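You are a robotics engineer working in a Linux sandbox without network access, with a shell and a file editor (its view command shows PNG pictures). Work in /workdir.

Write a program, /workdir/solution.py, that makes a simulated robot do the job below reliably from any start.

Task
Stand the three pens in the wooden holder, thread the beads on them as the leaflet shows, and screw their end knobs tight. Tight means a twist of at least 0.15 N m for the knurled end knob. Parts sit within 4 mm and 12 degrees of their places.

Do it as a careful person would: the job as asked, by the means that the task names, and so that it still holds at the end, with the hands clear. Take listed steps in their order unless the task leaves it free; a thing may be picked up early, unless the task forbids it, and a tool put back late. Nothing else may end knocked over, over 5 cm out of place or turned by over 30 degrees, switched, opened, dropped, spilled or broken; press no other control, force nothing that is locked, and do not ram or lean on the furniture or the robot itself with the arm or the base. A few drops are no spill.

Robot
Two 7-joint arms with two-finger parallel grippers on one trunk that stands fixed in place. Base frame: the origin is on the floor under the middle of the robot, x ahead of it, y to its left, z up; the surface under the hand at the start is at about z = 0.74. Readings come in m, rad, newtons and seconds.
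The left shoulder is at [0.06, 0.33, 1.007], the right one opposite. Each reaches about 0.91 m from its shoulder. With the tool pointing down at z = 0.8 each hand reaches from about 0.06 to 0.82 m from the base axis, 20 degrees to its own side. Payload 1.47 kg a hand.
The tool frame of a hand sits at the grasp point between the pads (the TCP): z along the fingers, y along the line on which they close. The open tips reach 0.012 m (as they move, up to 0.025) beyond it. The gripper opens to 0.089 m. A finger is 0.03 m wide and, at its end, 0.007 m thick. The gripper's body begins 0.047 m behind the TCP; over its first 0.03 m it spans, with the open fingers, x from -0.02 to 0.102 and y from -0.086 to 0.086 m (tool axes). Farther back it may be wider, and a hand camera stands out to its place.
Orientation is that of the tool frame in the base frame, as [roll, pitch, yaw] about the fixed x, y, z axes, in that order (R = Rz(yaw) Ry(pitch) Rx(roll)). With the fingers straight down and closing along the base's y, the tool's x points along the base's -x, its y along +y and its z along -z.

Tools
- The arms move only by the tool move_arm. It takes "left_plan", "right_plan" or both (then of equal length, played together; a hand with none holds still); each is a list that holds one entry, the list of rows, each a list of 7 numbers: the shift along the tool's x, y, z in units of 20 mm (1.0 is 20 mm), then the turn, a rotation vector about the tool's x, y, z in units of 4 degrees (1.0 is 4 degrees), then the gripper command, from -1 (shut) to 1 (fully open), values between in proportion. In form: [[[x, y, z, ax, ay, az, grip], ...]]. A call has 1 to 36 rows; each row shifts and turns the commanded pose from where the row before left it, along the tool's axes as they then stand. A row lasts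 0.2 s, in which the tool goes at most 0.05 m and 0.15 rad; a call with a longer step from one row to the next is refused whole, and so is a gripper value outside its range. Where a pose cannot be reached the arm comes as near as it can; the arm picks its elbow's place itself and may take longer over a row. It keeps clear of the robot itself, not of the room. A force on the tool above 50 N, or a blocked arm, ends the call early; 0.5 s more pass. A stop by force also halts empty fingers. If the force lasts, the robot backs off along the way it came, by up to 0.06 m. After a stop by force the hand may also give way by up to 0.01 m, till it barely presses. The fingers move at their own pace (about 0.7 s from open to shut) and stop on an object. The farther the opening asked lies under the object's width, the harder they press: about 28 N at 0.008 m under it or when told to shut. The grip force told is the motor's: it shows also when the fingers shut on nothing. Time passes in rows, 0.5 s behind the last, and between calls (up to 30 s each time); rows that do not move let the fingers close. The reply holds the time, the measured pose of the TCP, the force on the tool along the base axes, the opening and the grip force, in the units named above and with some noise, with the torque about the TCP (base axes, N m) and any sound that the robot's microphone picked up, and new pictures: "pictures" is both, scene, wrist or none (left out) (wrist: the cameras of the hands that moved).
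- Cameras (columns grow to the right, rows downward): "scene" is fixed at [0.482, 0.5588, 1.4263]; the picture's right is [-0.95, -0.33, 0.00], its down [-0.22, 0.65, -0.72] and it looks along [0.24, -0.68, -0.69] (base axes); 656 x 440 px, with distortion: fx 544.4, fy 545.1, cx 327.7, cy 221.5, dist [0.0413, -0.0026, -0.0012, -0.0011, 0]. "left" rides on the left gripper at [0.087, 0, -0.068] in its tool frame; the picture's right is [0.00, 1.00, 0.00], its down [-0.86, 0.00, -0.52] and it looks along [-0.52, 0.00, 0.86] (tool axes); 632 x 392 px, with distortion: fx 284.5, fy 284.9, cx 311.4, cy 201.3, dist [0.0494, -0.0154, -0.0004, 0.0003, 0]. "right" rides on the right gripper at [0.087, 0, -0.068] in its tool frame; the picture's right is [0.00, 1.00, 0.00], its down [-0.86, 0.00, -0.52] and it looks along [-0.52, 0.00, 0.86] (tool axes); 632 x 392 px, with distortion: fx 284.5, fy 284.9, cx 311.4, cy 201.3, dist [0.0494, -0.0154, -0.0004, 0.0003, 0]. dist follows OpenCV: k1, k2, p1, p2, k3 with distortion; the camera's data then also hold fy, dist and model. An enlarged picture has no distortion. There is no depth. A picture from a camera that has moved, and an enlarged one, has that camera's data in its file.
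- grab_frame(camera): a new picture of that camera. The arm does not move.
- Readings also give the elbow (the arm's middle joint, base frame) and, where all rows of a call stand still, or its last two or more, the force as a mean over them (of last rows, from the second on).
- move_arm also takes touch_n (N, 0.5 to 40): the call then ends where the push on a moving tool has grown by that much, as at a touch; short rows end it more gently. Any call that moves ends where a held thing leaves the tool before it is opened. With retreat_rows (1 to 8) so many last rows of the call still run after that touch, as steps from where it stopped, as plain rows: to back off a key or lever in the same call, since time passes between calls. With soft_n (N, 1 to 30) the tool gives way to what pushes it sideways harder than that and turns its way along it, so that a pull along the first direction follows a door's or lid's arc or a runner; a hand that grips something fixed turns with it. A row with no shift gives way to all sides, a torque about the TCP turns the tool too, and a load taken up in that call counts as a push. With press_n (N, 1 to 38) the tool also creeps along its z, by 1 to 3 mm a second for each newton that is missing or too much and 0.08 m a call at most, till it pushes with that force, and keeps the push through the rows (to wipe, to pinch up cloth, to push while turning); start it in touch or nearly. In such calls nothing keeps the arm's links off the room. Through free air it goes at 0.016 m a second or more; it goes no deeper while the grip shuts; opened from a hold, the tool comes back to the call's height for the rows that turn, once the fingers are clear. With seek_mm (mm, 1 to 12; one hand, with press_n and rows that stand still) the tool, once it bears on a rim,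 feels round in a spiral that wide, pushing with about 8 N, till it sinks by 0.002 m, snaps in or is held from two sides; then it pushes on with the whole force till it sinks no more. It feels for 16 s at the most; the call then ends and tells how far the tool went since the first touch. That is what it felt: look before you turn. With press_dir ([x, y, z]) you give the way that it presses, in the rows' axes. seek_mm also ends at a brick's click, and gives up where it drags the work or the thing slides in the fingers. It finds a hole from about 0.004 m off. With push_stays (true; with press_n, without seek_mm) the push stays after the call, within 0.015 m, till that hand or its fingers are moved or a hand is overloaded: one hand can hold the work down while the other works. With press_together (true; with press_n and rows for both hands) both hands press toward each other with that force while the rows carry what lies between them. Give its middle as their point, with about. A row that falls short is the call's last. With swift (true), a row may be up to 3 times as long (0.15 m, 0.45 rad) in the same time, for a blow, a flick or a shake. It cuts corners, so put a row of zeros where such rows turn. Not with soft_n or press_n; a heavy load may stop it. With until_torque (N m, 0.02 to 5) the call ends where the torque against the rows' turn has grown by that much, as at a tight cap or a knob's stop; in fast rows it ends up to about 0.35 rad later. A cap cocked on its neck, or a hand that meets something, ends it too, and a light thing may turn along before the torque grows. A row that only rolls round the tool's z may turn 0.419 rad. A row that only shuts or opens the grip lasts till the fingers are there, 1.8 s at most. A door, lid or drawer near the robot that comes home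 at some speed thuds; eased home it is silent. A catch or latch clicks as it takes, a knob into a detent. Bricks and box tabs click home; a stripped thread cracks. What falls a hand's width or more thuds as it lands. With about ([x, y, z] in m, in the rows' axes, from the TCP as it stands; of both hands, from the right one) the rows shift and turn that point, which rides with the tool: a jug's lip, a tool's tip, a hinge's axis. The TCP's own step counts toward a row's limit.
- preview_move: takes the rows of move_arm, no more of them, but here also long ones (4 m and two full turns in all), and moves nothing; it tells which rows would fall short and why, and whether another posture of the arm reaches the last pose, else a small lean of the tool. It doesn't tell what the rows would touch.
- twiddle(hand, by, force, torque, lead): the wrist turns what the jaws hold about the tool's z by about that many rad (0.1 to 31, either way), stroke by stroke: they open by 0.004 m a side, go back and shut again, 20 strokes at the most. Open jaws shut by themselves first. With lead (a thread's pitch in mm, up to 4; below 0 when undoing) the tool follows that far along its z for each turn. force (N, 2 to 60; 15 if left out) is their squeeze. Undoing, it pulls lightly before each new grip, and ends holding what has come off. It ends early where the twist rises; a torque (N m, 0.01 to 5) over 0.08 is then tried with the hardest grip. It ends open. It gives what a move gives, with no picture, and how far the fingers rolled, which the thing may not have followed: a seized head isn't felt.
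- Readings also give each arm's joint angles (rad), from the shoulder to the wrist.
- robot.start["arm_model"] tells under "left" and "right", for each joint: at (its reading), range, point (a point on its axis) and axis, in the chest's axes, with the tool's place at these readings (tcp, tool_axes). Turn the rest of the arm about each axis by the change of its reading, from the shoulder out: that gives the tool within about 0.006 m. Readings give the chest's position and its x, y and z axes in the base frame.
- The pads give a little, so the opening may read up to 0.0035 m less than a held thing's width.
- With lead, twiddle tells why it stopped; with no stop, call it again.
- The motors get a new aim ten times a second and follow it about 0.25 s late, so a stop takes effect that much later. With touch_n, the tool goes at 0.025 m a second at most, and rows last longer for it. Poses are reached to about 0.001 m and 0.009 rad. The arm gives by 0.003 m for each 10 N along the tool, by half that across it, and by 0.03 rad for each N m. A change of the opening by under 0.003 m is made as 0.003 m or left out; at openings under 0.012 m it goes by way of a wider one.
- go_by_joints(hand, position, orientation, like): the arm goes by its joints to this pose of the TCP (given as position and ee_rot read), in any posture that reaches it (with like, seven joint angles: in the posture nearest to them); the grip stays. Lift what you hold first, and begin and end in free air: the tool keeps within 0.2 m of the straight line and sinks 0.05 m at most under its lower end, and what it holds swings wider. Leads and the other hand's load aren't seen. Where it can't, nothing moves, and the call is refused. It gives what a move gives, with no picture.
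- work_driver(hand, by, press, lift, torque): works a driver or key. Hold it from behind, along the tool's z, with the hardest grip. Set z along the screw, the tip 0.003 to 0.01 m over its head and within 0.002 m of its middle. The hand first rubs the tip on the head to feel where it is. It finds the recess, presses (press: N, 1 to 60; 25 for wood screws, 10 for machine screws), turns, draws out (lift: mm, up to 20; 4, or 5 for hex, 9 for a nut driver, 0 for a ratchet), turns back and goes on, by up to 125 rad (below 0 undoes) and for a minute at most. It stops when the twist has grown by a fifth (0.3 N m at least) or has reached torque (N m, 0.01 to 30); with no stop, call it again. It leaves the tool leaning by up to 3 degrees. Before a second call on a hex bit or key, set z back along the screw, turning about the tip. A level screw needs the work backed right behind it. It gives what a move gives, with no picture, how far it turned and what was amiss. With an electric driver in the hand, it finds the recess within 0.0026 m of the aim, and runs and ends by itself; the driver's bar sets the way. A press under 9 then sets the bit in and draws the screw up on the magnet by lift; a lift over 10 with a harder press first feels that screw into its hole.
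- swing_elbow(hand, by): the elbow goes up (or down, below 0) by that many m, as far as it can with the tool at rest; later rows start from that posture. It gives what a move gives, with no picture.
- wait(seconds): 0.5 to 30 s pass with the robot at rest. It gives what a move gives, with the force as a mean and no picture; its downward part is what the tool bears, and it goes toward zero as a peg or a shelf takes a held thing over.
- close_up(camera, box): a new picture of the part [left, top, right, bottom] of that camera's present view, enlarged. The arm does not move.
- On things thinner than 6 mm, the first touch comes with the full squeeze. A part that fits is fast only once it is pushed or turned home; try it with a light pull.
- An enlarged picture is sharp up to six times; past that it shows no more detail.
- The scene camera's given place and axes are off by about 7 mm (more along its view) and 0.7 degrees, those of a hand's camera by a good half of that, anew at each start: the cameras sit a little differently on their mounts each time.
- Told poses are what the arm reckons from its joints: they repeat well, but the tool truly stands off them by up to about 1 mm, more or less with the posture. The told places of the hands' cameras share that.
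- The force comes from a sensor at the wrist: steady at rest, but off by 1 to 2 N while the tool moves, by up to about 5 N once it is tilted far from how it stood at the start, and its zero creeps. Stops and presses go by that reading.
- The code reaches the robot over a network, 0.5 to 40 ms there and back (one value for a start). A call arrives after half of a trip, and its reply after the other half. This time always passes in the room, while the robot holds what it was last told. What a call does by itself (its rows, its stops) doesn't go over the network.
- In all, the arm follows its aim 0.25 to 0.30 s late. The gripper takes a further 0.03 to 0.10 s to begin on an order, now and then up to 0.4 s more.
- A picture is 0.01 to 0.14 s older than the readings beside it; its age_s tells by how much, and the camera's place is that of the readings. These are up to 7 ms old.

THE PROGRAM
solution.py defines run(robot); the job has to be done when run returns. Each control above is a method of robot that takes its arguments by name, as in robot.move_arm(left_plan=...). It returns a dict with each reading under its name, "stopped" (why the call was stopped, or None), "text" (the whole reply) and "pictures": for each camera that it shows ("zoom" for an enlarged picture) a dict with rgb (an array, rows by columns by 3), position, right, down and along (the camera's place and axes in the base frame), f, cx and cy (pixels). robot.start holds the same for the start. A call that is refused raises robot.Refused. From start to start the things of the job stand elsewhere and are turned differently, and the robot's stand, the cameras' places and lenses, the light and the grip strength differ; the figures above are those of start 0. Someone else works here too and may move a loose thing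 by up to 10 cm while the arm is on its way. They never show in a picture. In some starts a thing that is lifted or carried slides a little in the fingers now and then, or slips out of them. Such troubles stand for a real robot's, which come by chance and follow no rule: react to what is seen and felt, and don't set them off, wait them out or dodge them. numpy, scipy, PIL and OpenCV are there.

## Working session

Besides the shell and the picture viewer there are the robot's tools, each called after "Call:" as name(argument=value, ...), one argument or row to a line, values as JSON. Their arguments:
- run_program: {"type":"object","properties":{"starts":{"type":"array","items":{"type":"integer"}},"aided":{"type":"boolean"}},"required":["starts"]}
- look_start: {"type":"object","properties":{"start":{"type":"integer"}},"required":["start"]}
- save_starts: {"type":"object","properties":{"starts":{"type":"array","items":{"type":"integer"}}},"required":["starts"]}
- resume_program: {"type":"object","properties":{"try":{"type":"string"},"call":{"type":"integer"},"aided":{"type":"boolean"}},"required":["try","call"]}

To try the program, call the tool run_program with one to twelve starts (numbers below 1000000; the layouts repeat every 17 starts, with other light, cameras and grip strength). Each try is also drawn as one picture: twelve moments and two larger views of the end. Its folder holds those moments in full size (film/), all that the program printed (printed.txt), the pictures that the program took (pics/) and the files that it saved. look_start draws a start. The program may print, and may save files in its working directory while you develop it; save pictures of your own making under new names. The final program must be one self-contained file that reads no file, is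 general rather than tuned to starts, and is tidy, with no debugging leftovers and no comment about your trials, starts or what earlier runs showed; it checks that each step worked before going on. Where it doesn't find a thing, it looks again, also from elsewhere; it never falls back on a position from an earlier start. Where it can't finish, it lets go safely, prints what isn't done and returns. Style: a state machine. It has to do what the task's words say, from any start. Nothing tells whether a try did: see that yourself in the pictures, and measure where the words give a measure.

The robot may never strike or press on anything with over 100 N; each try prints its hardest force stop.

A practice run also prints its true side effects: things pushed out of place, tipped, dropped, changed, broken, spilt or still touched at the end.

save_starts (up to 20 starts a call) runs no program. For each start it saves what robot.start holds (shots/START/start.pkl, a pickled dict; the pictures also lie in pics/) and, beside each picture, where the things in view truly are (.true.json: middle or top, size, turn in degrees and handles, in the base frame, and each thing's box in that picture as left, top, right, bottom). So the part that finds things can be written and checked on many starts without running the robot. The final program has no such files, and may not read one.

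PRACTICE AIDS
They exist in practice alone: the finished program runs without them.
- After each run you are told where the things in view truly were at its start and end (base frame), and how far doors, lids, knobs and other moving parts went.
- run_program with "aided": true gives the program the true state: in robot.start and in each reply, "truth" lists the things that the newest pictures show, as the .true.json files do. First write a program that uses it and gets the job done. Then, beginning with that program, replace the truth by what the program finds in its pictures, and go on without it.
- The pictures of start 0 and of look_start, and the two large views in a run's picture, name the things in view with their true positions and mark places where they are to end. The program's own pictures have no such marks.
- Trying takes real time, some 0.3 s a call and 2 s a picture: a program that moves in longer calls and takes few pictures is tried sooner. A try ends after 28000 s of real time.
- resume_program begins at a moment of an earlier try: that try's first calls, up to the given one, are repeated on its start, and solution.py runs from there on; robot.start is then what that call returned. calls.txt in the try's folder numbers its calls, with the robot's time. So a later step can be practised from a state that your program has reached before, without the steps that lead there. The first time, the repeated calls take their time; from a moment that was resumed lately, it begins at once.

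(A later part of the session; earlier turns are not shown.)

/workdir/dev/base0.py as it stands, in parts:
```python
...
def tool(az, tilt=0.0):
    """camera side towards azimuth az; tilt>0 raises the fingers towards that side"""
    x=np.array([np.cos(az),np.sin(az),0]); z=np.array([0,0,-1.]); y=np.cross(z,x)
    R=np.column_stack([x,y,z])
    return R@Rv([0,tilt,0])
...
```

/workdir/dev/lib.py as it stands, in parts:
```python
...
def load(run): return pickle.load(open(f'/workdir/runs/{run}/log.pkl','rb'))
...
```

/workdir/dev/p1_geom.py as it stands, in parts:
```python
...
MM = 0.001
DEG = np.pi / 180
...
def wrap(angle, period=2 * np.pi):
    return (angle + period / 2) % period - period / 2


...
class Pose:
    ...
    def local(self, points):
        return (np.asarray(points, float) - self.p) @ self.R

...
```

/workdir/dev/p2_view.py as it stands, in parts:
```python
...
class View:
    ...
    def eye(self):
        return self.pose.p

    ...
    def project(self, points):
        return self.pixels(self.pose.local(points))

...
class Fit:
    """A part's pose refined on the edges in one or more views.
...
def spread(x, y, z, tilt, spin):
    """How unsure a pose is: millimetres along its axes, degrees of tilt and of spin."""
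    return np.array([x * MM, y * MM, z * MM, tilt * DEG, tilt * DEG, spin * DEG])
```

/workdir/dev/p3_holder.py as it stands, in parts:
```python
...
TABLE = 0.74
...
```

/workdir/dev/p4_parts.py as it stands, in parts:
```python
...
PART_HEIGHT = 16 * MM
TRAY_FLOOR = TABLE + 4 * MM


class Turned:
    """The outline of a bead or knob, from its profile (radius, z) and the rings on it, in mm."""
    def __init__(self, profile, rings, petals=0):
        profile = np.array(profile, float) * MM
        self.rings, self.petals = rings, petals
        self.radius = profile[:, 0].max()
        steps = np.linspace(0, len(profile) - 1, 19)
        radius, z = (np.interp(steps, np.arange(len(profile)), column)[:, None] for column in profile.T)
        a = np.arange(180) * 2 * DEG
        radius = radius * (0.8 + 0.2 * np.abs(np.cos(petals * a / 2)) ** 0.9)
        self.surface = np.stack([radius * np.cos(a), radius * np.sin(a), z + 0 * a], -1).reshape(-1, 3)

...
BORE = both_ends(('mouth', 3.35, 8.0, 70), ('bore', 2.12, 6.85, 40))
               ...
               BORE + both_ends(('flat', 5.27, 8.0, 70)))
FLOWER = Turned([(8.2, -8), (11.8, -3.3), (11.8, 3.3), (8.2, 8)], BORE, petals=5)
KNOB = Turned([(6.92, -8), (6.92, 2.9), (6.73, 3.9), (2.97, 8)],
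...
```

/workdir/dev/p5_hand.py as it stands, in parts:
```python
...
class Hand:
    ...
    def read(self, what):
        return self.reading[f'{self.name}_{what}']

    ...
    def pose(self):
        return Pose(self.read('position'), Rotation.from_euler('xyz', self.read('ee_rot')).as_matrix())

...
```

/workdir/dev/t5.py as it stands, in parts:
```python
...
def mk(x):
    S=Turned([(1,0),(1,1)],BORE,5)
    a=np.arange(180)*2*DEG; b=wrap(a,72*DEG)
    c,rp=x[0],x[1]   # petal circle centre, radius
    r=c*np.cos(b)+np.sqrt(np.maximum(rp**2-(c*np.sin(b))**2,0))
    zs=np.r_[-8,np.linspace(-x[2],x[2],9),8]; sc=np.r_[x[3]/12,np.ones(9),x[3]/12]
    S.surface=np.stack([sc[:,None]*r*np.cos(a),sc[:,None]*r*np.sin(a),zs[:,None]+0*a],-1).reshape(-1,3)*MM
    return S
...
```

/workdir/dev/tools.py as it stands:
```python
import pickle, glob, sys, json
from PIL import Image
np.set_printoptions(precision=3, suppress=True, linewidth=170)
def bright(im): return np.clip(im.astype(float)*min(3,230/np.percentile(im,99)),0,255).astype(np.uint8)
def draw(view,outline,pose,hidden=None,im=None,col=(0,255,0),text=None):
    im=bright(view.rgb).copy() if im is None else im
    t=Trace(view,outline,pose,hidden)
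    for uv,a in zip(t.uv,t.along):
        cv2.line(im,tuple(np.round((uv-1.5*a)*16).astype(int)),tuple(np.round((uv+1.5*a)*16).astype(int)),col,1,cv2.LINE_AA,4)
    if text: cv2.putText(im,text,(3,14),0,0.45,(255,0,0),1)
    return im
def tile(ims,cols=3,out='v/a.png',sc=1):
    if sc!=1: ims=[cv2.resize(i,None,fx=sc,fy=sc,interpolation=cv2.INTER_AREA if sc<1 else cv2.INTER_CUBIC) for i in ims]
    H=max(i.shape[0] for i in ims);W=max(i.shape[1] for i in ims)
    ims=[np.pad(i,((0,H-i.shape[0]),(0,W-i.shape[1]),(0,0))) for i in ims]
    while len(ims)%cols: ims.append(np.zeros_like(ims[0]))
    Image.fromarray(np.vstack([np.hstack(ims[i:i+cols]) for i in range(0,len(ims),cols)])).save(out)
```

```bash
cd /workdir && cat dev/p6_task.py
```

```text
# ------------------------------------------------------------------ the job

PEN_COLOURS = ('pink', 'teal', 'purple')        # left to right, seen from the lettered side
BEAD_LAYERS = ((ROUND, 'round', ('white', 'orange', 'green')),
               (FLOWER, 'flower', ('red', 'white', 'yellow')),
               (ROUND, 'round', ('yellow', 'blue', 'pink')))

ROD_TOP = PEN_SEATED + PEN_LENGTH
STACK_FOOT = PEN_SEATED + COLLAR_TOP
LOW_TRAVEL = TABLE + 0.065
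PART_IN_HAND = np.array([0.0, 0.0, 18 * MM])
PEN_GRIP = 55 * MM          # from the pen's tip
TOUCH = 4.0                 # N


class Part:
    """One step of the leaflet: what goes into or onto which hole."""

    def __init__(self, name, colour, shape, hole, layer=None):
        self.name, self.colour, self.shape, self.hole, self.layer = name, colour, shape, hole, layer
        self.pose = None
        self.done = False
        self.troubles = 0

    @property
    def seat(self):
        """The height of a threaded part's middle."""
        return STACK_FOOT + (self.layer + 0.5) * PART_HEIGHT


def leaflet_steps():
    parts = [Part(f'{colour} pen', colour, None, hole) for hole, colour in zip(HOLES, PEN_COLOURS)]
    for layer, (shape, kind, colours) in enumerate(BEAD_LAYERS):
        parts += [Part(f'{colour} {kind} bead', colour, shape, hole, layer) for hole, colour in zip(HOLES, colours)]
    return parts + [Part(f'knob of the {colour} pen', 'grey', KNOB, hole, 3) for hole, colour in zip(HOLES, PEN_COLOURS)]


class Job:
    """The state machine. Each state is a method that gives the next state."""

    def __init__(self, robot):
        self.left, self.right = self.hands = Hand(robot, 'left'), Hand(robot, 'right')
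        self.hand = self.left
        self.parts = leaflet_steps()
        self.part = None
        self.holder = None

    def run(self, state=None):
        state = state or self.survey
        while state:
            state = state()

    # ---- getting about

    def obstacles(self):
        """Points (x, y, z, radius) that cover the holder and what stands in it."""
        grid = np.mgrid[-85:86:10, -37.5:38:12.5, -30:1:15].reshape(3, -1).T * MM
        points = [np.c_[self.holder(grid), np.zeros(len(grid))]]
        for part in self.parts:
            if part.done:
                axis = self.holder(HOLES[part.hole])
                if part.shape:
                    points.append([[*axis[:2], part.seat, part.shape.radius]])
                else:
                    points.append([[*axis[:2], z, 8 * MM if z < STACK_FOOT - 5 * MM else 3 * MM]
                                   for z in np.arange(HOLDER_TOP, ROD_TOP, 5 * MM)])
        return np.vstack(points)

    def use(self, hand):
        """Let that hand work, with the other one out of its way."""
        self.park(self.left if hand is self.right else self.right)
        self.hand = hand

    def park(self, hand):
        spot = Pose([0.46, 0.36 * hand.side, 0.96], tool_axes(-25 * DEG * hand.side, 10 * DEG))
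        if norm(hand.aim.p - spot.p) > 0.02:
            self.travel(hand, spot)

    def travel(self, hand, target, floor=LOW_TRAVEL):
        """Go to the pose by the lowest way that keeps clear of the holder and the pens."""
        if target is None:
            raise Trouble('the place is out of reach')
        obstacles = self.obstacles() if self.holder else None
        for z in np.arange(floor, 0.98, 0.015):
            stops = hand.raised(hand.aim, z), hand.raised(target, z), target
            if obstacles is None:
                break
            gaps = [hand.clearance(pose, obstacles) for pose in hand.path(stops, 0.012)]
            if min(gaps) >= min(gaps[0], gaps[-1], 0.022) - MM:
                break
        hand.go(*stops)

    # ---- the holder

    def survey(self):
        """Look over the table, learn its colour in each camera, and find the holder."""
        for hand in self.hands:
            hand.opening = 0.02
            hand.go(Pose([0.44, 0.22 * hand.side, 1.0], tool_axes(-hand.side * 90 * DEG)),
                    Pose([0.54, 0.2 * hand.side, 0.99], tool_axes(0, 25 * DEG)))
            view = hand.look()
            patch = np.mgrid[0.36:0.5:0.01, -0.3:0.3:0.01, TABLE:1].reshape(3, -1).T
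            hand.table = np.median(view.colours(patch[~behind_fingers(view, patch)]), 0)
        return self.find_holder

    def find_holder(self):
        for hand, y in ((self.right, -0.08), (self.left, 0.08)):
            self.use(hand)
            self.travel(hand, Pose([0.58, y, 0.99], tool_axes(0, 31 * DEG)))
            holder = spot_holder(hand.look())
            if holder:
                self.holder = holder
                return self.fetch_holder
        raise Trouble('the holder is not in sight')

    def calibrate_on_holder(self, hand, azimuth):
        """Look at the holes from several sides to learn how the camera sits; gives the pictures."""
        hand.opening = 0.02
        views = []
        for turned, distance, right in ((0, 0.28, 0), (0, 0.17, 0.6), (0, 0.17, -0.6), (-80, 0.16, 0), (80, 0.16, 0)):
            pose = hand.viewpoint(self.holder.p, azimuth + turned * DEG, distance, right)
            if pose:
                self.travel(hand, pose)
                views.append(hand.look(self.holder.p, 0.14))
        found = calibrate(views, self.holder)
        if found is None or found[2] > 0.5 * MM:
            raise Trouble('the holes of the holder were not seen well')
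        hand.fix, holder, _ = found
        self.holder = upright(at_height(holder.p, HOLDER_TOP), bearing(holder.R[:, 0]))
        for view in views:
            view.pose = view.told * hand.fix
        return views

    def track_holder(self, hand):
        """Bring the holder's pose up to date from where the hand is; gives how far it has moved."""
        view = hand.look()
        holder = fit_holder(view, self.holder)
        if holder is None:
            rough = spot_holder(view)
            holder = rough and fit_holder(view, rough, 15 * MM)
        if holder is None:
            raise Trouble('the holder is not where it was')
        if holder.R[:, 0] @ self.holder.R[:, 0] < 0:
            holder = holder * upright([0, 0, 0], np.pi)
        moved = np.abs(holder_corners(holder) - holder_corners(self.holder)).max()
        self.holder = holder
        return moved

    def plan_carry(self, spot):
        """The easiest hand, grip (in the holder's axes) and end pose to bring the holder to the spot."""
        plans = []
        for hand, end, pitch, back, flip in itertools.product(
                self.hands, (0, np.pi), np.arange(0, 46, 15) * DEG, (0, 0.02, 0.04), (0, np.pi)):
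            grip = Pose(-back * heading(end) - 7 * MM * UP, tool_axes(end, pitch))
            goal = spot * upright([0, 0, 0], flip)
            poses = [self.holder * grip, goal * grip]
            if all(hand.can_reach(pose.shifted(UP * lift)) for pose in poses for lift in (0, 0.06)):
                twists = [abs(hand.twist(pose)) for pose in poses]
                cost = pitch + 25 * back + 5 * hand.stretch(poses[0]) + 0.15 * sum(np.square(twists))
                plans.append((cost, hand, grip, goal))
        if not plans:
            raise Trouble('the holder is out of reach')
        return min(plans, key=lambda plan: plan[0])[1:]

    def fetch_holder(self):
        """Set the holder down near the robot, where both hands reach it from above and the side."""
        spot = upright([0.42, 0.02, HOLDER_TOP], 22 * DEG)
        hand, grip, goal = self.plan_carry(spot)
        self.use(hand)
        self.calibrate_on_holder(hand, hand.outward(self.holder.p))
        hand.opening = FULL_OPENING
        self.travel(hand, (self.holder * grip).shifted(UP * 0.055))
        if self.track_holder(hand) > 8 * MM:
            raise Trouble('the holder was moved')
        hand.go((self.holder * grip).shifted(UP * 0.035))
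        hand.go(self.holder * grip, step=0.005, touch_n=8)
        hand.grip(0)
        if abs(hand.width - HOLDER_SIZE[1]) > 4 * MM:
            raise Trouble('the holder is not in the fingers')
        lift = UP * 0.03
        between = Pose(at_height(0.3 * self.holder.p + 0.7 * goal.p, HOLDER_TOP), self.holder.R)
        hand.go(hand.aim.shifted(lift), step=0.006)
        hand.go((between * grip).shifted(lift), (goal * grip).shifted(lift), (goal * grip).shifted(0.2 * lift), step=0.02)
        hand.move((goal * grip).shifted(-3 * MM * UP), step=0.002, touch_n=TOUCH)
        hand.grip(FULL_OPENING)
        hand.rise(HOLDER_TOP + 0.06)
        self.holder = goal
        self.track_holder(hand)
        return self.calibrate

    def calibrate(self):
        """Calibrate both cameras at the work spot and tell the holder's front by its lettering."""
        ink = {1: 0.0, -1: 0.0}
        for hand in (self.hand, self.left if self.hand is self.right else self.right):
            self.use(hand)
            for view in self.calibrate_on_holder(hand, wrap(bearing(self.holder.R[:, 0]), np.pi)):
                aside = self.holder.local(view.eye)[1]
                if abs(aside) > 0.08:
                    side = int(np.sign(aside))
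                    ink[side] = max(ink[side], lettering(view, self.holder, side))
        print('ink', ink)
        if ink[1] > ink[-1]:
            self.holder = self.holder * upright([0, 0, 0], np.pi)
        # Pens go in from the far side, so that the hand never passes one that stands.
        self.parts[:3] = sorted(self.parts[:3], key=lambda pen: self.holder(HOLES[pen.hole])[1])
        return self.next_part

    # ---- finding parts

    def next_part(self):
        self.part = next((part for part in self.parts if not part.done), None)
        return self.find_part if self.part else self.finish

    def lookouts(self, part):
        """Hands and the points to look at: where the part was, its tray, then the whole table."""
        hand = self.right if part.shape in (ROUND, FLOWER) else self.left
        other = self.left if hand is self.right else self.right
        if part.pose:
            yield hand, at_height(part.pose.p, TABLE)
        for who in (hand, other):
            for x, y in ((0.67, 0.22), (0.48, 0.2), (0.45, 0.0), (0.68, 0.0), (0.55, 0.4)):
                yield who, np.array([x, y * who.side, TABLE])

    def find_part(self):
        part = self.part
        for hand, point in self.lookouts(part):
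            self.use(hand)
            hand.opening = 0.02
            pose = hand.viewpoint(point, hand.outward(point) / 2, 0.30, down=-0.2, pitch=15 * DEG)
            if pose:
                self.travel(hand, pose)
                part.pose = self.see_turned(hand, part, point) if part.shape else self.see_pen(hand, part)
                if part.pose:
                    return self.pick_turned if part.shape else self.pick_pen
        raise Trouble(f'the {part.name} is not in sight')

    def see_pen(self, hand, part):
        for middle, yaw in pen_spots(hand.look(), part.colour):
            view = hand.look(middle, 0.19)
            fit = max((fit_lying_pen(view, lying_pen(middle, yaw + half)) for half in (0, np.pi)),
                      key=lambda fit: fit.share)
            if fit.support.get('barrel', 0) > 0.5 and fit.support.get('rod', 0) > 0.4:
                return fit.pose
        return None

    def see_turned(self, hand, part, around):
        if part.shape is KNOB:
            view = hand.look(around - [0.08, 0, 0], 0.15)
            spots = outline_spots(view, KNOB, KNOB.standing())
        else:
            spots = colour_spots(hand.look(), part.colour)
        for spot in spots:
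            spot = at_height(spot, TRAY_FLOOR + PART_HEIGHT / 2)
            view = hand.look(spot, 0.05)
            fits = {shape: fit_resting(view, shape, spot, shape.standing())
                    for shape in ((KNOB,) if part.shape is KNOB else (ROUND, FLOWER))}
            fit = fits[part.shape]
            print('   candidate', spot, {k: round(v, 2) for k, v in fit.support.items()}, [round(f.share, 2) for f in fits.values()])
            if fit.share > 0.6 and fit.share == max(f.share for f in fits.values()):
                return fit.pose
        return None

    # ---- pens

    def pen_grasp(self, hand, pen):
        """The tool pose on a lying pen, leaning so that the wrist is high once the pen is upright."""
        for lean in np.arange(12, -2, -1) * DEG:
            axes = tool_axes(bearing(pen.axis), -lean)
            grasp = Pose(pen([0, 0, PEN_GRIP]) - axes[:, 2] * 15 * MM, axes)
            if hand.can_reach(grasp, 3 * MM):
                return grasp
        raise Trouble('the pen is out of reach')

    def refit_pen(self, hand, pen):
        fit = fit_lying_pen(hand.look(pen([0, 0, 0.065]), 0.15), pen)
        print('   pen', (fit.pose.p - pen.p) / MM, {k: round(v, 2) for k, v in fit.support.items()})
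        if fit.support.get('barrel', 0) < 0.5:
            raise Trouble('the pen is not where it was')
        return fit.pose

    def pick_pen(self):
        hand, part = self.hand, self.part
        hand.opening = 0.03
        self.travel(hand, hand.raised(self.pen_grasp(hand, part.pose), part.pose.p[2] + 0.05))
        part.pose = self.refit_pen(hand, part.pose)
        grasp = self.pen_grasp(hand, part.pose)
        hand.go(grasp.shifted(UP * 0.02))
        hand.go(grasp, step=0.004, touch_n=TOUCH + 2)
        part.pose = self.refit_pen(hand, part.pose)
        hand.grip(0)
        if not 11 * MM < hand.width < 15 * MM:
            raise Trouble('the pen is not in the fingers')
        held = hand.pose.inverse() * part.pose
        hand.held = Pose(held.p * [1, 0, 1], frame_along(held.axis * [1, 0, 1], [0, 0, -1]))
        hand.rise(LOW_TRAVEL + 0.01)
        return self.stand_pen

    def measure_pen(self, hand):
        view = hand.look()
        pen = view.tool * hand.held
        pose, _ = search(view, pen_outline, pen, spread(3, 0.5, 6, 0.01, 0.01), 8 * MM, behind_fingers)
        fit = Fit([view], pen_outline, pose, [2 * MM, MM, 5 * MM, 0.5 * DEG, 3 * DEG, 2 * DEG], behind_fingers)
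        d = pen.inverse() * fit.pose
        print('   held pen', d.p / MM, rotvec(d.R) / DEG, {k: round(v, 2) for k, v in fit.support.items()}, hand.width)
        if fit.share < 0.4 or hand.width < 10 * MM:
            raise Trouble('the pen is no longer in the fingers')
        hand.held = view.tool.inverse() * fit.pose

    def seated_pen_pose(self, hand):
        """The tool pose with the held pen home in its hole, the hand coming from its own side."""
        tip = at_height(self.holder(HOLES[self.part.hole]), PEN_SEATED)
        poses = [upright(tip, bearing(self.holder.R[:, 0]) + k * 60 * DEG) * hand.held.inverse() for k in range(6)]
        return min(poses, key=lambda pose: abs(wrap(bearing(pose.axis) + 100 * DEG * hand.side)))

    def stand_pen(self):
        hand, part = self.hand, self.part
        depth = HOLDER_TOP - PEN_SEATED
        seated = self.seated_pen_pose(hand)
        staging = Pose(at_height(seated.p - 0.1 * heading(bearing(seated.axis)) + [0.05, 0, 0], 0.87),
                       tool_axes(bearing(seated.axis)))
        self.travel(hand, staging)
        hand.go(staging * Pose([0, 0, 0], turn([0, 45 * DEG, 0])))
        print('   holder moved', self.track_holder(hand) / MM)
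        seated = self.seated_pen_pose(hand)
        hand.go(Pose(staging.p, seated.R), seated.shifted(UP * (depth + 0.018)))
        print('   q', hand.read('joint angles'))
        self.measure_pen(hand)
        hole = self.holder * Pose(HOLES[part.hole])
        fit = Fit([hand.look(hole.p, 0.06)], hole_outline, hole, spread(2, 2, 0.1, 0.01, 1), behind_fingers)
        print('   hole', (fit.pose.p - hole.p) / MM, fit.share, fit.count)
        seated = self.seated_pen_pose(hand)
        hand.go(seated.shifted(UP * (depth + 0.003)), step=0.01)
        stopped = hand.move(seated.shifted(-2 * MM * UP), step=0.002, touch_n=6)
        print('   seated', stopped, (hand.pose.p - seated.p) / MM, hand.read('contact_force'), hand.read('joint angles'))
        if hand.pose.p[2] - seated.p[2] > 8 * MM:
            raise Trouble('the pen does not go into its hole')
        hand.grip(0.035)
        hand.held, part.done = None, True
        hand.back_off(0.06)
        hand.go(Pose(staging.p, seated.R), staging)
        return self.next_part

    # ---- beads and knobs

    def turned_grasp(self, hand, part):
        pose, best = part.pose, hand.outward(part.pose.p) / 2
        if part.shape.petals:
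            best -= wrap(best + np.pi / 2 - bearing(pose.R[:, 0]), 36 * DEG)
        for pitch in np.arange(0, 31, 5) * DEG:
            axes = tool_axes(best, pitch)
            grasp = Pose(pose.p - axes @ PART_IN_HAND, axes)
            if hand.can_reach(grasp):
                return grasp
        raise Trouble(f'the {part.name} is out of reach')

    def refit_turned(self, hand, part):
        fit = fit_resting(hand.look(part.pose.p, 0.04), part.shape, part.pose.p, [part.pose.R])
        print('   part', (fit.pose.p - part.pose.p) / MM, fit.pose.p, {k: round(v, 2) for k, v in fit.support.items()})
        if fit.share < 0.45:
            raise Trouble(f'the {part.name} is not where it was')
        part.pose = fit.pose

    def pick_turned(self):
        hand, part = self.hand, self.part
        hand.opening = 2 * part.shape.radius + 10 * MM
        self.travel(hand, self.turned_grasp(hand, part).shifted(UP * 0.03))
        self.refit_turned(hand, part)
        grasp = self.turned_grasp(hand, part)
        hand.go(grasp.shifted(UP * 0.017))
        hand.go(grasp, step=0.003, touch_n=TOUCH)
        self.refit_turned(hand, part)
        hand.grip(0)
        if abs(hand.width - 2 * part.shape.radius + MM) > 3.5 * MM:
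            raise Trouble(f'the {part.name} is not in the fingers')
        held = hand.pose.inverse() * part.pose
        hand.held = Pose(held.p * [1, 0, 1], held.R)
        hand.rise(LOW_TRAVEL)
        return self.screw_knob if part.shape is KNOB else self.thread_bead

    def measure_turned(self, hand, part):
        view = hand.look(hand.pose(hand.held.p), 0.035)
        was = view.tool * hand.held
        pose, _ = search(view, part.shape, was, spread(1.5, 1.5, 4, 0.01, 0.01), 7 * MM, behind_fingers)
        fit = Fit([view], part.shape, pose, spread(1.5, 1.5, 3, 4, 5 if part.shape.petals else 0.01), behind_fingers)
        held = view.tool.inverse() * fit.pose
        print('   held', held.p / MM, (held.p - hand.held.p) / MM, held.axis, {k: round(v, 2) for k, v in fit.support.items()}, hand.width)
        if fit.share < 0.4 or hand.width < 10 * MM:
            raise Trouble(f'the {part.name} is no longer in the fingers')
        hand.held = held

    def over_rod(self, hand, rod, azimuth, gap):
        """The tool pose that holds the part upright, with its foot that far above the rod's top."""
        axes = tool_axes(azimuth)
        lean = np.cross(axes @ hand.held.axis, UP)
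        axes = turn(unit(lean) * angle_between(axes @ hand.held.axis, UP)) @ axes
        return Pose(rod + UP * (gap + PART_HEIGHT / 2) - axes @ hand.held.p, axes)

    def see_rod(self, hand, part):
        """Where the top of the part's rod is."""
        guess = upright(at_height(self.holder(HOLES[part.hole]), ROD_TOP))
        view = hand.look(guess.p, 0.03)
        bare = ROD_TOP - part.seat + PART_HEIGHT / 2

        def outline(eye):
            return rod_outline(eye, min(bare, 15 * MM))

        pose, match = search(view, outline, guess, spread(3, 3, 0.01, 0.01, 0.01), 4 * MM)
        fit = Fit([view], outline, pose, spread(1, 1, 0.1, 1, 0.01), reaches=(4, 3, 2))
        print('   rod', (fit.pose.p - guess.p) / MM, round(match, 2), {k: round(v, 2) for k, v in fit.support.items()})
        return fit.pose.p

    def bring_over_rod(self, hand, part):
        """Bring the held part just over its rod; gives the tool pose at which they would touch."""
        azimuth = wrap(bearing(self.holder.R[:, 0]), np.pi)
        rod = at_height(self.holder(HOLES[part.hole]), ROD_TOP)
        self.travel(hand, self.over_rod(hand, rod - 0.062 * heading(azimuth), azimuth, 0.025))
        print('   holder moved', self.track_holder(hand) / MM)
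        rod = self.see_rod(hand, part)
        self.measure_turned(hand, part)
        touching = self.over_rod(hand, rod, azimuth, 0.0)
        hand.go(touching.shifted(UP * 0.02), touching.shifted(UP * 0.003), step=0.015)
        print('   miss', (hand.pose.p - touching.p) / MM)
        return touching

    def thread_bead(self):
        hand, part = self.hand, self.part
        touching = self.bring_over_rod(hand, part)
        stopped = hand.move(touching.shifted(-7 * MM * UP), step=0.0015, settle=0, touch_n=TOUCH)
        print('   on', stopped, (hand.pose.p - touching.p) / MM, hand.read('contact_force'))
        if stopped:
            raise Trouble('the bead does not go onto the rod')
        home = touching.shifted(UP * (part.seat - ROD_TOP - PART_HEIGHT / 2 + MM))
        stopped = hand.move(home, step=0.004, touch_n=TOUCH + 2)
        print('   home', stopped, (hand.pose.p - home.p) / MM, hand.read('contact_force'))
        hand.grip(2 * part.shape.radius + 10 * MM)
        hand.held, part.done = None, True
        hand.rise(ROD_TOP + FINGERTIP + 0.02)
        return self.next_part

    def screw_knob(self):
        hand, part = self.hand, self.part
        touching = self.bring_over_rod(hand, part)
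        return None

    def finish(self):
        for hand in self.hands:
            self.park(hand)
        return None


def run(robot):
    Job(robot).run()
```

```bash
cd /workdir && cat dev/harness.py dev/build.py dev/lib.py dev/show.py dev/t5.py
```

```text
# ---- dev recorder
import pickle as _pk, sys as _sys, traceback as _tb
np.set_printoptions(precision=3, suppress=True, linewidth=200)
class Rec:
    def __init__(s,robot): s._r=robot; s.start=robot.start; s.Refused=robot.Refused; s.log=[]; s.n=0; s.job=None; s.margin={}; s.snaps={}
    def __getattr__(s,name):
        f=getattr(s._r,name)
        def g(**k):
            r=f(**k); s.n+=1
            if s.job:
                fr=_sys._getframe(1); st=[]
                while fr:
                    if isinstance(fr.f_locals.get('self'),Job) and fr.f_code.co_name not in('run','<genexpr>','<listcomp>'): st.append(fr.f_code.co_name)
                    fr=fr.f_back
                tag='/'.join(st[::-1])
                for c,p in (r.get('pictures') or {}).items():
                    h=getattr(s.job,k.get('camera',c)); p=dict(p); p['rgb']=cv2.imencode('.jpg',p['rgb'],[1,97,cv2.IMWRITE_JPEG_SAMPLING_FACTOR,cv2.IMWRITE_JPEG_SAMPLING_FACTOR_444])[1]
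                    P=lambda q: q and (q.p,q.R); part=s.job.part
                    s.log.append(dict(tag=tag,n=s.n,cam=h.name,pic=p,truth=r.get('truth'),fix=P(h.fix),mount=P(h.mount),table=h.table,width=h.width,held=P(h.held),holder=P(s.job.holder),part=part and part.name,pose=part and P(part.pose),hole=part and part.hole))
                for hn in ('left','right'):
                    if hn+'_joint angles' in r:
                        q=np.array(r[hn+'_joint angles']); rg=np.array(s.job.robot_start['arm_model'][hn]['range']); m=np.minimum(q-rg[:,0],rg[:,1]-q)
                        if m.min()<s.margin.get(hn,(9,))[0]: s.margin[hn]=(round(float(m.min()),2),'q%d'%(m.argmin()+1),s.n,tag)
            if r.get('stopped') and 'touch' not in r['stopped']: print('   [call %d %s stopped: %s]'%(s.n,name,r['stopped']))
            elif 'out of reach' in r['text']: print('   [call %d %s]'%(s.n,[l for l in r['text'].split('\n') if 'out of reach' in l]))
            for l in r['text'].split('\n'):
                if 'sound' in l.lower() and 'no sound' not in l.lower() and name!='close_up' and name!='grab_frame': print('   [call %d %s]'%(s.n,l[:150]))
            return r
        return g
def _snap(job,state):
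    hs=[{k:v for k,v in h.__dict__.items() if k not in('robot','blank','reading')} for h in job.hands]
    def enc(o):
        if isinstance(o,Pose): return ('Pose',o.p,o.R)
        if isinstance(o,Turned): return ('Shape',[ROUND,FLOWER,KNOB].index(o))
        if isinstance(o,Hand): return ('Hand',o.name)
        if isinstance(o,Part): return ('Part',o.name)
        if isinstance(o,dict): return {k:enc(v) for k,v in o.items()}
        if isinstance(o,list): return [enc(v) for v in o]
        return o
    return dict(state=state.__name__,hands=enc(hs),parts=[enc(p.__dict__) for p in job.parts],job=enc({k:v for k,v in job.__dict__.items() if k not in('left','right','hands','parts','robot_start') and not callable(v) or isinstance(v,Pose)}))
def _restore(job,sn):
    def dec(o):
        if isinstance(o,tuple) and o and isinstance(o[0],str):
            if o[0]=='Pose': return Pose(o[1],o[2])
            if o[0]=='Shape': return [ROUND,FLOWER,KNOB][o[1]]
            if o[0]=='Hand': return getattr(job,o[1])
            if o[0]=='Part': return [p for p in job.parts if p.name==o[1]][0]
        if isinstance(o,dict): return {k:dec(v) for k,v in o.items()}
        if isinstance(o,list): return [dec(v) for v in o]
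        return o
    for h,d in zip(job.hands,sn['hands']): h.__dict__.update(dec(d))
    by={p.name:p for p in job.parts}; job.parts=[by[d['name']] for d in sn['parts']]
    for p,d in zip(job.parts,sn['parts']): p.__dict__.update(dec(d))
    job.__dict__.update(dec(sn['job'])); return getattr(job,sn['state'])
def run(robot):
    rec=Rec(robot); state=None; now=robot.start
    if RESUME:
        old=_pk.loads(__import__('zlib').decompress(__import__('base64').b64decode(RESUME))); rec.start=old['start']; rec.n=old['n']
        for c in ('left','right'): rec.start['pictures'][c]['rgb']=np.zeros((392,632,3),np.uint8)
    job=Job(rec); job.robot_start=rec.start; rec.job=job
    if RESUME:
        state=_restore(job,old['snap'])
        r=rec.wait(seconds=0.5)
        for h in job.hands: h.reading=r
    def wrapped(name):
        f=getattr(job,name)
        def g():
            rec.snaps[rec.n]=_snap(job,f); print('== %d %s %s t=%.0f'%(rec.n,name,job.part.name if job.part else '',job.hand.reading['clock'])); return f()
        g.__name__=name; return g
    for name in STATES: 
        if hasattr(job,name): setattr(job,name,wrapped(name))
    try: job.run(state and getattr(job,state.__name__))
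    except Exception: print(_tb.format_exc()[-900:])
    print('margins',rec.margin)
    _pk.dump(dict(start=rec.start,log=rec.log,snaps=rec.snaps),open('log.pkl','wb'))
STATES='survey find_holder fetch_holder calibrate find_part pick_pen stand_pen pick_turned thread_bead screw_knob finish'.split()
"""build.py final | dev [run call] [extra.py]"""
import sys,os,re,pickle,zlib,base64
os.chdir('/workdir')
src=''.join(open('dev/'+f).read() for f in sorted(os.listdir('dev')) if re.match(r'p\d_.*\.py$',f))
a=sys.argv[1:]
if a[0]=='dev':
    extra=[x for x in a if x.endswith('.py')]; a=[x for x in a if x not in extra]
    src+=open('dev/harness.py').read()
    res=''
    if len(a)>1:
        d=pickle.load(open(f'runs/{a[1]}/log.pkl','rb')); n=int(a[2]); st=dict(d['start']); st.pop('truth',None)
        st['pictures']={c:{k:v for k,v in st['pictures'][c].items() if k!='rgb'} for c in ('left','right')}
        res=base64.b64encode(zlib.compress(pickle.dumps(dict(start=st,n=n,snap=d['snaps'][n])))).decode()
    src+=f'RESUME={res!r}\n'
    for x in extra: src+=open(x).read()
open('solution.py','w').write(src); compile(src,'solution.py','exec'); print(len(src.split('\n')),'lines')
import os,re
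_parts=[f for f in sorted(os.listdir('/workdir/dev')) if re.match(r'p\d_.*\.py$',f)]
for _f in _parts: exec(compile(open('/workdir/dev/'+_f).read(),_f,'exec'))
exec(open('/workdir/dev/tools.py').read())
def load(run): return pickle.load(open(f'/workdir/runs/{run}/log.pkl','rb'))
def table_of(d,cam):
    e=[e for e in d['log'] if e['tag']=='survey' and e['cam']==cam][0]
    return np.median(View(e['pic']).colours(np.array([[x,y,0.74] for x in np.arange(0.40,0.5,0.01) for y in np.arange(-0.45,0.35,0.01)])),0)
def tpose(t): return upright(t['centre'],t['yaw']*DEG)
def rgb_of(e):
    r=e['pic']['rgb']; return r if r.ndim==3 else cv2.imdecode(r,1)
def PP(x): return x and Pose(*x)
def view_of(e): return View(dict(e['pic'],rgb=rgb_of(e)),PP(e['fix']),PP(e['mount']),e['table'],e['width'])
exec(open('/workdir/dev/lib.py').read())
d=load(sys.argv[1]); cols=int(sys.argv[2]); sc=float(sys.argv[3])
if len(sys.argv)==4:
    for i,e in enumerate(d['log']): print(i,e['tag'],e['n'],e['cam'],rgb_of(e).shape,round(e['pic']['f']))
    sys.exit()
ims=[]
for a in sys.argv[4:]:
    for i in (range(int(a.split('-')[0]),int(a.split('-')[1])+1) if '-' in a else [int(a)]):
        e=d['log'][i]; im=bright(rgb_of(e)).copy(); cv2.putText(im,f"{i} #{e['n']} {e['tag'].split('/')[-1]} {e.get('part')}",(3,18),0,0.6,(255,0,0),2); ims.append(im)
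tile(ims,cols,sc=sc)
exec(open('/workdir/dev/lib.py').read())
from scipy.optimize import minimize
FIX=pickle.load(open('dev/fix.pkl','rb'))
D=[]
for run in ('010_start0','010_start46'):
  d=load(run)
  for e in d['log']:
    if 'flower' in e['tag']:
        v=View(e['pic'],Pose(*FIX[run,e['cam']]),table=table_of(d,e['cam']),opening=0.04)
        t=min([t for t in e['truth'] if e['tag'] in t['name']],key=lambda t:norm(v.project(t['centre'])-v.size/2))
        D.append((v,fit_resting(v,FLOWER,np.array(t['centre']),FLOWER.standing()).pose))
d=load('012_start4')
for e in d['log']:
    if 'flower' in e['part'] and ('refit' in e['tag'] or 'measure_t' in e['tag']):
        v=view_of(e); P=v.tool*PP(e['held']) if 'measure' in e['tag'] else PP(e['pose'])
        D.append((v,fit_resting(v,FLOWER,P.p,[upright([0,0,0],bearing(P.R[:,0])).R]).pose))
def mk(x):
    S=Turned([(1,0),(1,1)],BORE,5)
    a=np.arange(180)*2*DEG; b=wrap(a,72*DEG)
    c,rp=x[0],x[1]   # petal circle centre, radius
    r=c*np.cos(b)+np.sqrt(np.maximum(rp**2-(c*np.sin(b))**2,0))
    zs=np.r_[-8,np.linspace(-x[2],x[2],9),8]; sc=np.r_[x[3]/12,np.ones(9),x[3]/12]
    S.surface=np.stack([sc[:,None]*r*np.cos(a),sc[:,None]*r*np.sin(a),zs[:,None]+0*a],-1).reshape(-1,3)*MM
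    return S
def fit(v,S,p): return Fit([v],S,p,spread(2,2,2,0.3,5),behind_fingers,reaches=(9,5,3,2))
def cost(x):
    S=mk(x); return np.mean([1-fit(v,S,p).share for v,p in D])
best=None
for x0 in ([6,5.7,5,8],[5.5,6.2,4.5,9],[6.5,5.2,5.5,7]):
    x0=np.array(x0,float); r=minimize(cost,x0,method='Nelder-Mead',options=dict(maxfev=120,initial_simplex=np.vstack([x0,x0+0.25*np.eye(4)]))); print(r.x,r.fun)
    if best is None or r.fun<best.fun: best=r
S=mk(best.x); ims=[]
for v,p in D:
    f=fit(v,S,p); print({str(k):round(x,2) for k,x in f.support.items()},f.pose.p/MM,v.tool.local(f.pose.p)/MM)
    c=v.project(f.pose.p).astype(int); ims.append(draw(v,S,f.pose,behind_fingers)[max(c[1]-170,0):c[1]+170,c[0]-170:c[0]+170])
tile(ims[2:],4,sc=1.3)
```

View /workdir/start0/pics/000_scene.png

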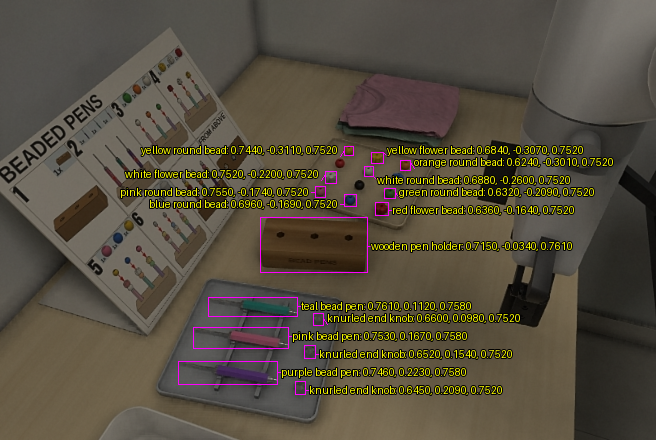

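```bash
cd /workdir && cat dev/tools.py && python -c "
import json
d=json.load(open('shots/4/pics/000_scene.true.json'))
print(type(d))
L=d if isinstance(d,list) else d.get('things',d)
for t in L: print(t)
" | cut -c1-260; ls runs runs/012_start4
```

```text
import pickle, glob, sys, json
from PIL import Image
np.set_printoptions(precision=3, suppress=True, linewidth=170)
def bright(im): return np.clip(im.astype(float)*min(3,230/np.percentile(im,99)),0,255).astype(np.uint8)
def draw(view,outline,pose,hidden=None,im=None,col=(0,255,0),text=None):
    im=bright(view.rgb).copy() if im is None else im
    t=Trace(view,outline,pose,hidden)
    for uv,a in zip(t.uv,t.along):
        cv2.line(im,tuple(np.round((uv-1.5*a)*16).astype(int)),tuple(np.round((uv+1.5*a)*16).astype(int)),col,1,cv2.LINE_AA,4)
    if text: cv2.putText(im,text,(3,14),0,0.45,(255,0,0),1)
    return im
def tile(ims,cols=3,out='v/a.png',sc=1):
    if sc!=1: ims=[cv2.resize(i,None,fx=sc,fy=sc,interpolation=cv2.INTER_AREA if sc<1 else cv2.INTER_CUBIC) for i in ims]
    H=max(i.shape[0] for i in ims);W=max(i.shape[1] for i in ims)
    ims=[np.pad(i,((0,H-i.shape[0]),(0,W-i.shape[1]),(0,0))) for i in ims]
    while len(ims)%cols: ims.append(np.zeros_like(ims[0]))
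    Image.fromarray(np.vstack([np.hstack(ims[i:i+cols]) for i in range(0,len(ims),cols)])).save(out)
<class 'dict'>
{'name': 'wooden pen holder', 'centre': [0.662, 0.021, 0.761], 'size': [0.17, 0.075, 0.042], 'yaw': 88.0, 'tilt': 0, 'foot_top_z': [0.74, 0.782], 'box': [287, 153, 389, 205]}
{'name': 'pink bead pen', 'centre': [0.65, 0.226, 0.758], 'size': [0.012, 0.014, 0.14], 'yaw': -2.0, 'tilt': 90, 'foot_top_z': [0.752, 0.764], 'box': [212, 148, 223, 227]}
{'name': 'white round bead', 'centre': [0.637, -0.208, 0.752], 'size': [0.019, 0.019, 0.016], 'yaw': -89.0, 'tilt': 0, 'foot_top_z': [0.744, 0.76], 'box': [466, 188, 477, 199]}
{'name': 'red flower bead', 'centre': [0.575, -0.118, 0.752], 'size': [0.023, 0.023, 0.016], 'yaw': -89.0, 'tilt': 0, 'foot_top_z': [0.744, 0.76], 'box': [414, 222, 427, 236]}
{'name': 'yellow round bead', 'centre': [0.697, -0.253, 0.752], 'size': [0.019, 0.019, 0.016], 'yaw': -89.0, 'tilt': 0, 'foot_top_z': [0.744, 0.76], 'box': [489, 154, 501, 165]}
{'name': 'teal bead pen', 'centre': [0.648, 0.17, 0.758], 'size': [0.012, 0.014, 0.14], 'yaw': -2.0, 'tilt': 90, 'foot_top_z': [0.752, 0.764], 'box': [245, 149, 256, 228]}
{'name': 'orange round bead', 'centre': [0.577, -0.255, 0.752], 'size': [0.019, 0.019, 0.016], 'yaw': -89.0, 'tilt': 0, 'foot_top_z': [0.744, 0.76], 'box': [496, 221, 508, 233]}
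{'name': 'white flower bead', 'centre': [0.696, -0.162, 0.752], 'size': [0.023, 0.023, 0.016], 'yaw': -89.0, 'tilt': 0, 'foot_top_z': [0.744, 0.76], 'box': [435, 153, 450, 168]}
{'name': 'blue round bead', 'centre': [0.635, -0.116, 0.752], 'size': [0.019, 0.019, 0.016], 'yaw': -89.0, 'tilt': 0, 'foot_top_z': [0.744, 0.76], 'box': [412, 190, 423, 201]}
{'name': 'purple bead pen', 'centre': [0.652, 0.282, 0.758], 'size': [0.012, 0.014, 0.14], 'yaw': -2.0, 'tilt': 90, 'foot_top_z': [0.752, 0.764], 'box': [179, 146, 190, 226]}
{'name': 'green round bead', 'centre': [0.576, -0.163, 0.752], 'size': [0.019, 0.019, 0.016], 'yaw': -89.0, 'tilt': 0, 'foot_top_z': [0.744, 0.76], 'box': [442, 222, 453, 234]}
{'name': 'yellow flower bead', 'centre': [0.637, -0.255, 0.752], 'size': [0.023, 0.023, 0.016], 'yaw': -89.0, 'tilt': 0, 'foot_top_z': [0.744, 0.76], 'box': [492, 185, 506, 200]}
{'name': 'pink round bead', 'centre': [0.695, -0.115, 0.752], 'size': [0.019, 0.019, 0.016], 'yaw': -89.0, 'tilt': 0, 'foot_top_z': [0.744, 0.76], 'box': [411, 156, 422, 167]}
{'name': 'knurled end knob', 'centre': [0.55, 0.286, 0.752], 'size': [0.014, 0.014, 0.016], 'yaw': 88.0, 'tilt': 0, 'foot_top_z': [0.744, 0.76], 'box': [176, 241, 186, 250]}
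{'name': 'knurled end knob', 'centre': [0.548, 0.23, 0.752], 'size': [0.014, 0.014, 0.016], 'yaw': 88.0, 'tilt': 0, 'foot_top_z': [0.744, 0.76], 'box': [210, 241, 220, 251]}
{'name': 'knurled end knob', 'centre': [0.546, 0.174, 0.752], 'size': [0.014, 0.014, 0.016], 'yaw': 88.0, 'tilt': 0, 'foot_top_z': [0.744, 0.76], 'box': [244, 243, 253, 252]}
runs:
002_start12
003_start4
004_start4
005_start4
006_start4
007_start4
008_start4
009_start4
010_start0
010_start23
010_start46
011_start4
012_start4

runs/012_start4:
calls.txt
film
film.png
log.pkl
pics
printed.txt
solution.py
```

```bash
cd /workdir && python - <<'E'
import re
s=open('dev/t5.py').read()
i=s.index('def mk(x):')
s=s[:i]+'''def mk(x):
    S=Turned([(1,0),(1,1)],BORE,5)
    a=np.arange(180)*2*DEG; b=wrap(a,72*DEG)
    c,rp=x[0],x[1]   # petal circle centre, radius
    r=c*np.cos(b)+np.sqrt(np.maximum(rp**2-(c*np.sin(b))**2,0))
    zs=np.r_[-8,np.linspace(-x[2],x[2],13),8]; R=c+rp
    sc=np.r_[x[3]/R,1-x[4]/R*np.abs(np.linspace(-1,1,13))**x[5],x[3]/R]
    S.surface=np.stack([sc[:,None]*r*np.cos(a),sc[:,None]*r*np.sin(a),zs[:,None]+0*a],-1).reshape(-1,3)*MM
    return S
def fit(v,S,p): return Fit([v],S,p,spread(2,2,2,0.3,5),behind_fingers,reaches=(9,5,3,2))
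def cost(x):
    S=mk(x); F=[fit(v,S,p) for v,p in D]
    zs=[f.pose.p[2]-0.7523 for f in F if f.pose.p[2]<0.77]
    return np.mean([1-f.share for f in F])+0.05*abs(np.mean(zs))/MM
best=None
for x0 in ([6,5.6,5.8,8,0.6,2],[6,5.6,5.5,8,1,1]):
    x0=np.array(x0,float); r=minimize(cost,x0,method='Nelder-Mead',options=dict(maxfev=150,initial_simplex=np.vstack([x0,x0+0.25*np.eye(6)]))); print(r.x,r.fun)
    if best is None or r.fun<best.fun: best=r
S=mk(best.x); ims=[]
for v,p in D:
    f=fit(v,S,p); print({str(k):round(x,2) for k,x in f.support.items()},f.pose.p/MM,v.tool.local(f.pose.p)/MM)
    c=v.project(f.pose.p).astype(int); ims.append(draw(v,S,f.pose,behind_fingers)[max(c[1]-170,0):c[1]+170,c[0]-170:c[0]+170])
tile(ims[2:],4,sc=1.1)
'''
open('dev/t5.py','w').write(s)
E
time python dev/t5.py
```

```text
[6.141 5.766 5.938 8.158 0.773 1.498] 0.16674824932610624
[6.171 5.768 5.985 7.733 0.804 1.304] 0.15802608034578652
{'mouth': 0.97, 'bore': 1.0, 'rim': 0.86} [ 634.903 -163.944  751.513] [38.05  -1.235 89.016]
{'mouth': 0.81, 'bore': 0.99, 'rim': 0.84} [ 751.01  -219.899  752.544] [38.132 -1.538 88.867]
{'mouth': 0.98, 'bore': 0.99, 'rim': 0.88} [ 642.154 -230.64   752.205] [38.698 -1.371 89.121]
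{'mouth': 0.85, 'bore': 1.0, 'rim': 0.85} [ 765.614 -267.406  752.997] [39.544 -2.421 88.336]
{'mouth': 0.9, 'bore': 0.98, 'rim': 0.79} [ 574.315 -117.482  752.308] [ 0.309  0.586 47.308]
{'mouth': 0.83, 'rim': 0.86} [ 574.376 -117.194  752.202] [ 0.884 -0.316 17.713]
{'mouth': 0.28, 'rim': 0.83} [318.968 -40.56  919.997] [ 0.824 -0.473 18.381]
{'mouth': 0.8, 'bore': 0.99, 'rim': 0.91} [ 695.425 -160.983  752.357] [ 0.614 -0.192 45.804]
{'mouth': 0.76, 'rim': 0.87} [ 695.518 -160.921  752.319] [ 0.725  0.117 17.566]
{'mouth': 0.75, 'rim': 0.78} [366.85  -12.854 919.82 ] [ 0.77  -0.594 17.379]
real	0m27.015s
user	0m26.599s
sys	0m0.348s
```

View /workdir/v/a.png

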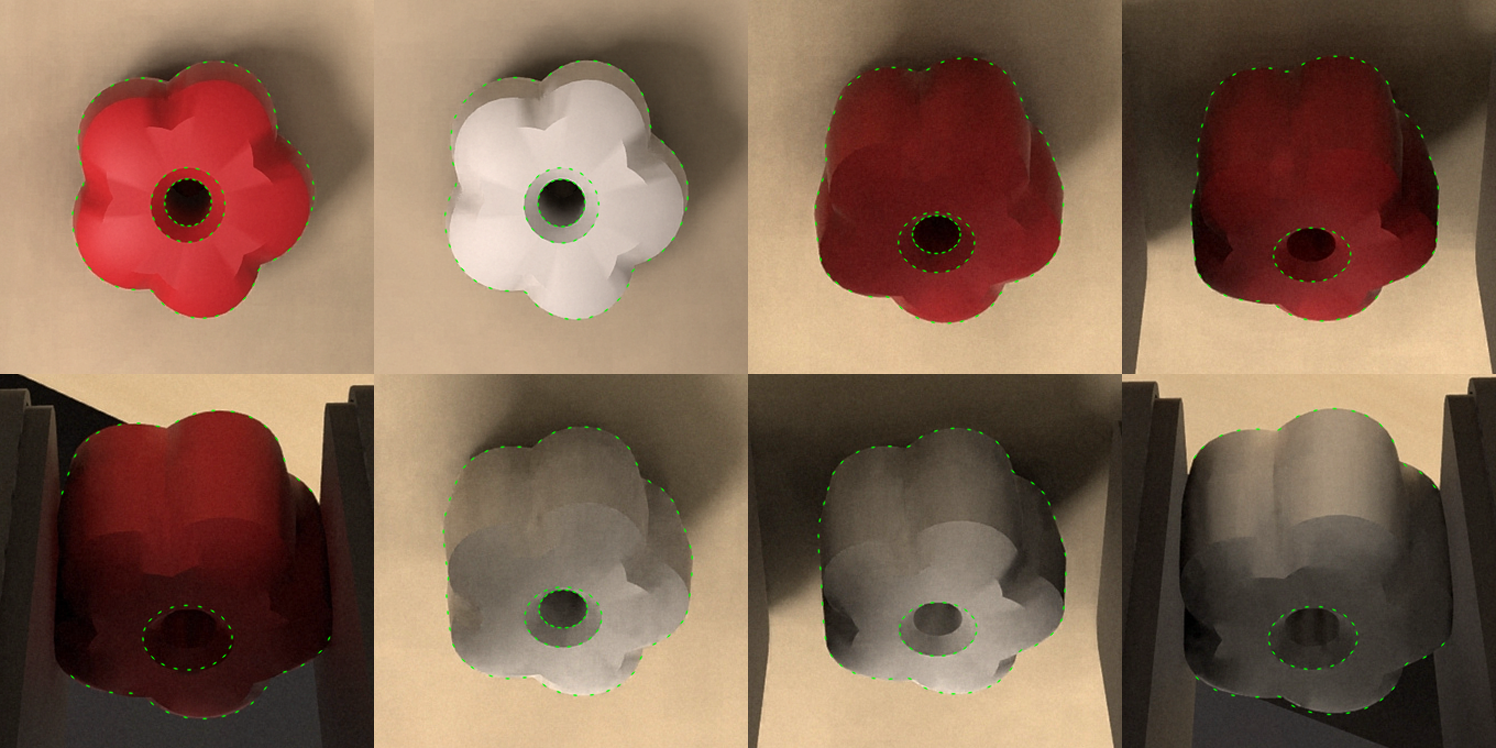

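```bash
cd /workdir && tail -40 runs/012_start4/printed.txt | cut -c1-220
```

```text
   on None [ 0.287  0.186 -7.17 ] [-0.1, -0.2, -0.4]
   home None [-0.013  0.786  0.43 ] [0.0, 0.1, 0.0]
== 171 find_part red flower bead t=272
   candidate [ 0.574 -0.116  0.752] {'rim': 0.44, 'mouth': 0.99, 'bore': 0.98} [0.55, 0.68]
== 174 pick_turned red flower bead t=276
   part [-0.31  -0.266  0.163] [ 0.574 -0.118  0.752] {'rim': 0.4, 'mouth': 0.88, 'bore': 0.95}
   part [-0.828  0.294 -0.464] [ 0.573 -0.117  0.751] {'rim': 0.5, 'mouth': 0.79}
== 181 thread_bead red flower bead t=284
   holder moved 0.46323938457898395
   rod [-0.464  2.867 -0.003] 0.74 {'top': 0.65, 'rod': 0.99, 'edge': 0.86}
   held [-0.072 -0.408 18.784] [ 0.677 -0.408 -0.541] [ 0.041 -0.017 -0.999] {'rim': 0.62, 'mouth': 0.72} 0.0228
   miss [ 0.258 -0.139  3.242]
   on None [-0.142 -0.039 -7.258] [-0.2, 0.1, 0.0]
   home None [-0.642 -0.739  0.542] [-0.4, -0.6, 0.1]
== 190 find_part white flower bead t=297
   candidate [ 0.694 -0.16   0.752] {'rim': 0.73, 'mouth': 0.93, 'bore': 0.99} [0.41, 0.83]
== 193 pick_turned white flower bead t=301
   part [-0.243 -0.247  2.045] [ 0.695 -0.161  0.752] {'rim': 0.39, 'mouth': 0.79, 'bore': 0.99}
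   part [-0.786 -0.01  -0.679] [ 0.694 -0.161  0.751] {'rim': 0.44, 'mouth': 0.76}
== 200 thread_bead white flower bead t=309
   holder moved 0.34319399674292983
   rod [-0.432 -0.957  0.006] 0.91 {'top': 0.65, 'rod': 0.9, 'edge': 1.0}
   held [-1.382 -0.6   19.007] [-1.046 -0.6    0.694] [ 0.039  0.004 -0.999] {'rim': 0.49, 'mouth': 0.76} 0.0221
   miss [0.535 0.293 2.646]
   [call 206 move_arm stopped: stopped in row 6 (right hand): the force on the tool changed by as much as was asked; the commanded pose now lies on the row's line, as far along as the tool got]
   on stopped in row 6 (right hand): the force on the tool changed by as much as was asked; the commanded pose now lies on the row's line, as far along as the tool got [ 0.835  0.093 -0.954] [-0.1, 0.1, 0.3]
Traceback (most recent call last):
  File "solution.py", line 1358, in run
    try: job.run(state and getattr(job,state.__name__))
         ~~~~~~~^^^^^^^^^^^^^^^^^^^^^^^^^^^^^^^^^^^^^^^
  File "solution.py", line 883, in run
    state = state()
  File "solution.py", line 1354, in g
    rec.snaps[rec.n]=_snap(job,f); print('== %d %s %s t=%.0f'%(rec.n,name,job.part.name if job.part else '',job.hand.reading['clock'])); return f()
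                                                                                                                                                ~^^
  File "solution.py", line 1263, in thread_bead
    raise Trouble('the bead does not go onto the rod')
<run_path>.Trouble: the bead does not go onto the rod

margins {'left': (0.05, 'q7', 66, 'stand_pen'), 'right': (0.72, 'q4', 112, 'find_part/use/park/travel')}
```

```bash
cd /workdir && python - <<'E'
s=open('dev/p4_parts.py').read()
s=s.replace("""        radius = radius * (0.8 + 0.2 * np.abs(np.cos(petals * a / 2)) ** 0.9)
""","""        if petals:
            off = wrap(a, 2 * np.pi / petals)
            radius = radius * (PETAL_CENTRE * np.cos(off) + np.sqrt((1 - PETAL_CENTRE) ** 2 - (PETAL_CENTRE * np.sin(off)) ** 2))
""")
s=s.replace("""TRAY_FLOOR = TABLE + 4 * MM
""","""TRAY_FLOOR = TABLE + 4 * MM
PETAL_CENTRE = 0.517        # a petal is a circle around this share of the flower's radius
""")
s=s.replace("FLOWER = Turned([(8.2, -8), (11.8, -3.3), (11.8, 3.3), (8.2, 8)], BORE, petals=5)",
"FLOWER = Turned([(7.75, -8), (11.13, -6), (11.6, -3), (11.94, 0), (11.6, 3), (11.13, 6), (7.75, 8)], BORE, petals=5)")
open('dev/p4_parts.py','w').write(s)
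E
python dev/build.py dev 012_start4 200; grep -n "" runs/012_start4/calls.txt | sed -n '198,202p' | cut -c1-150
```

```text
1367 lines
198:198 306.7 s close_up
199:199 307.9 s move_arm
200:200 309.3 s move_arm
201:201 313.0 s move_arm
202:202 313.1 s grab_frame
```

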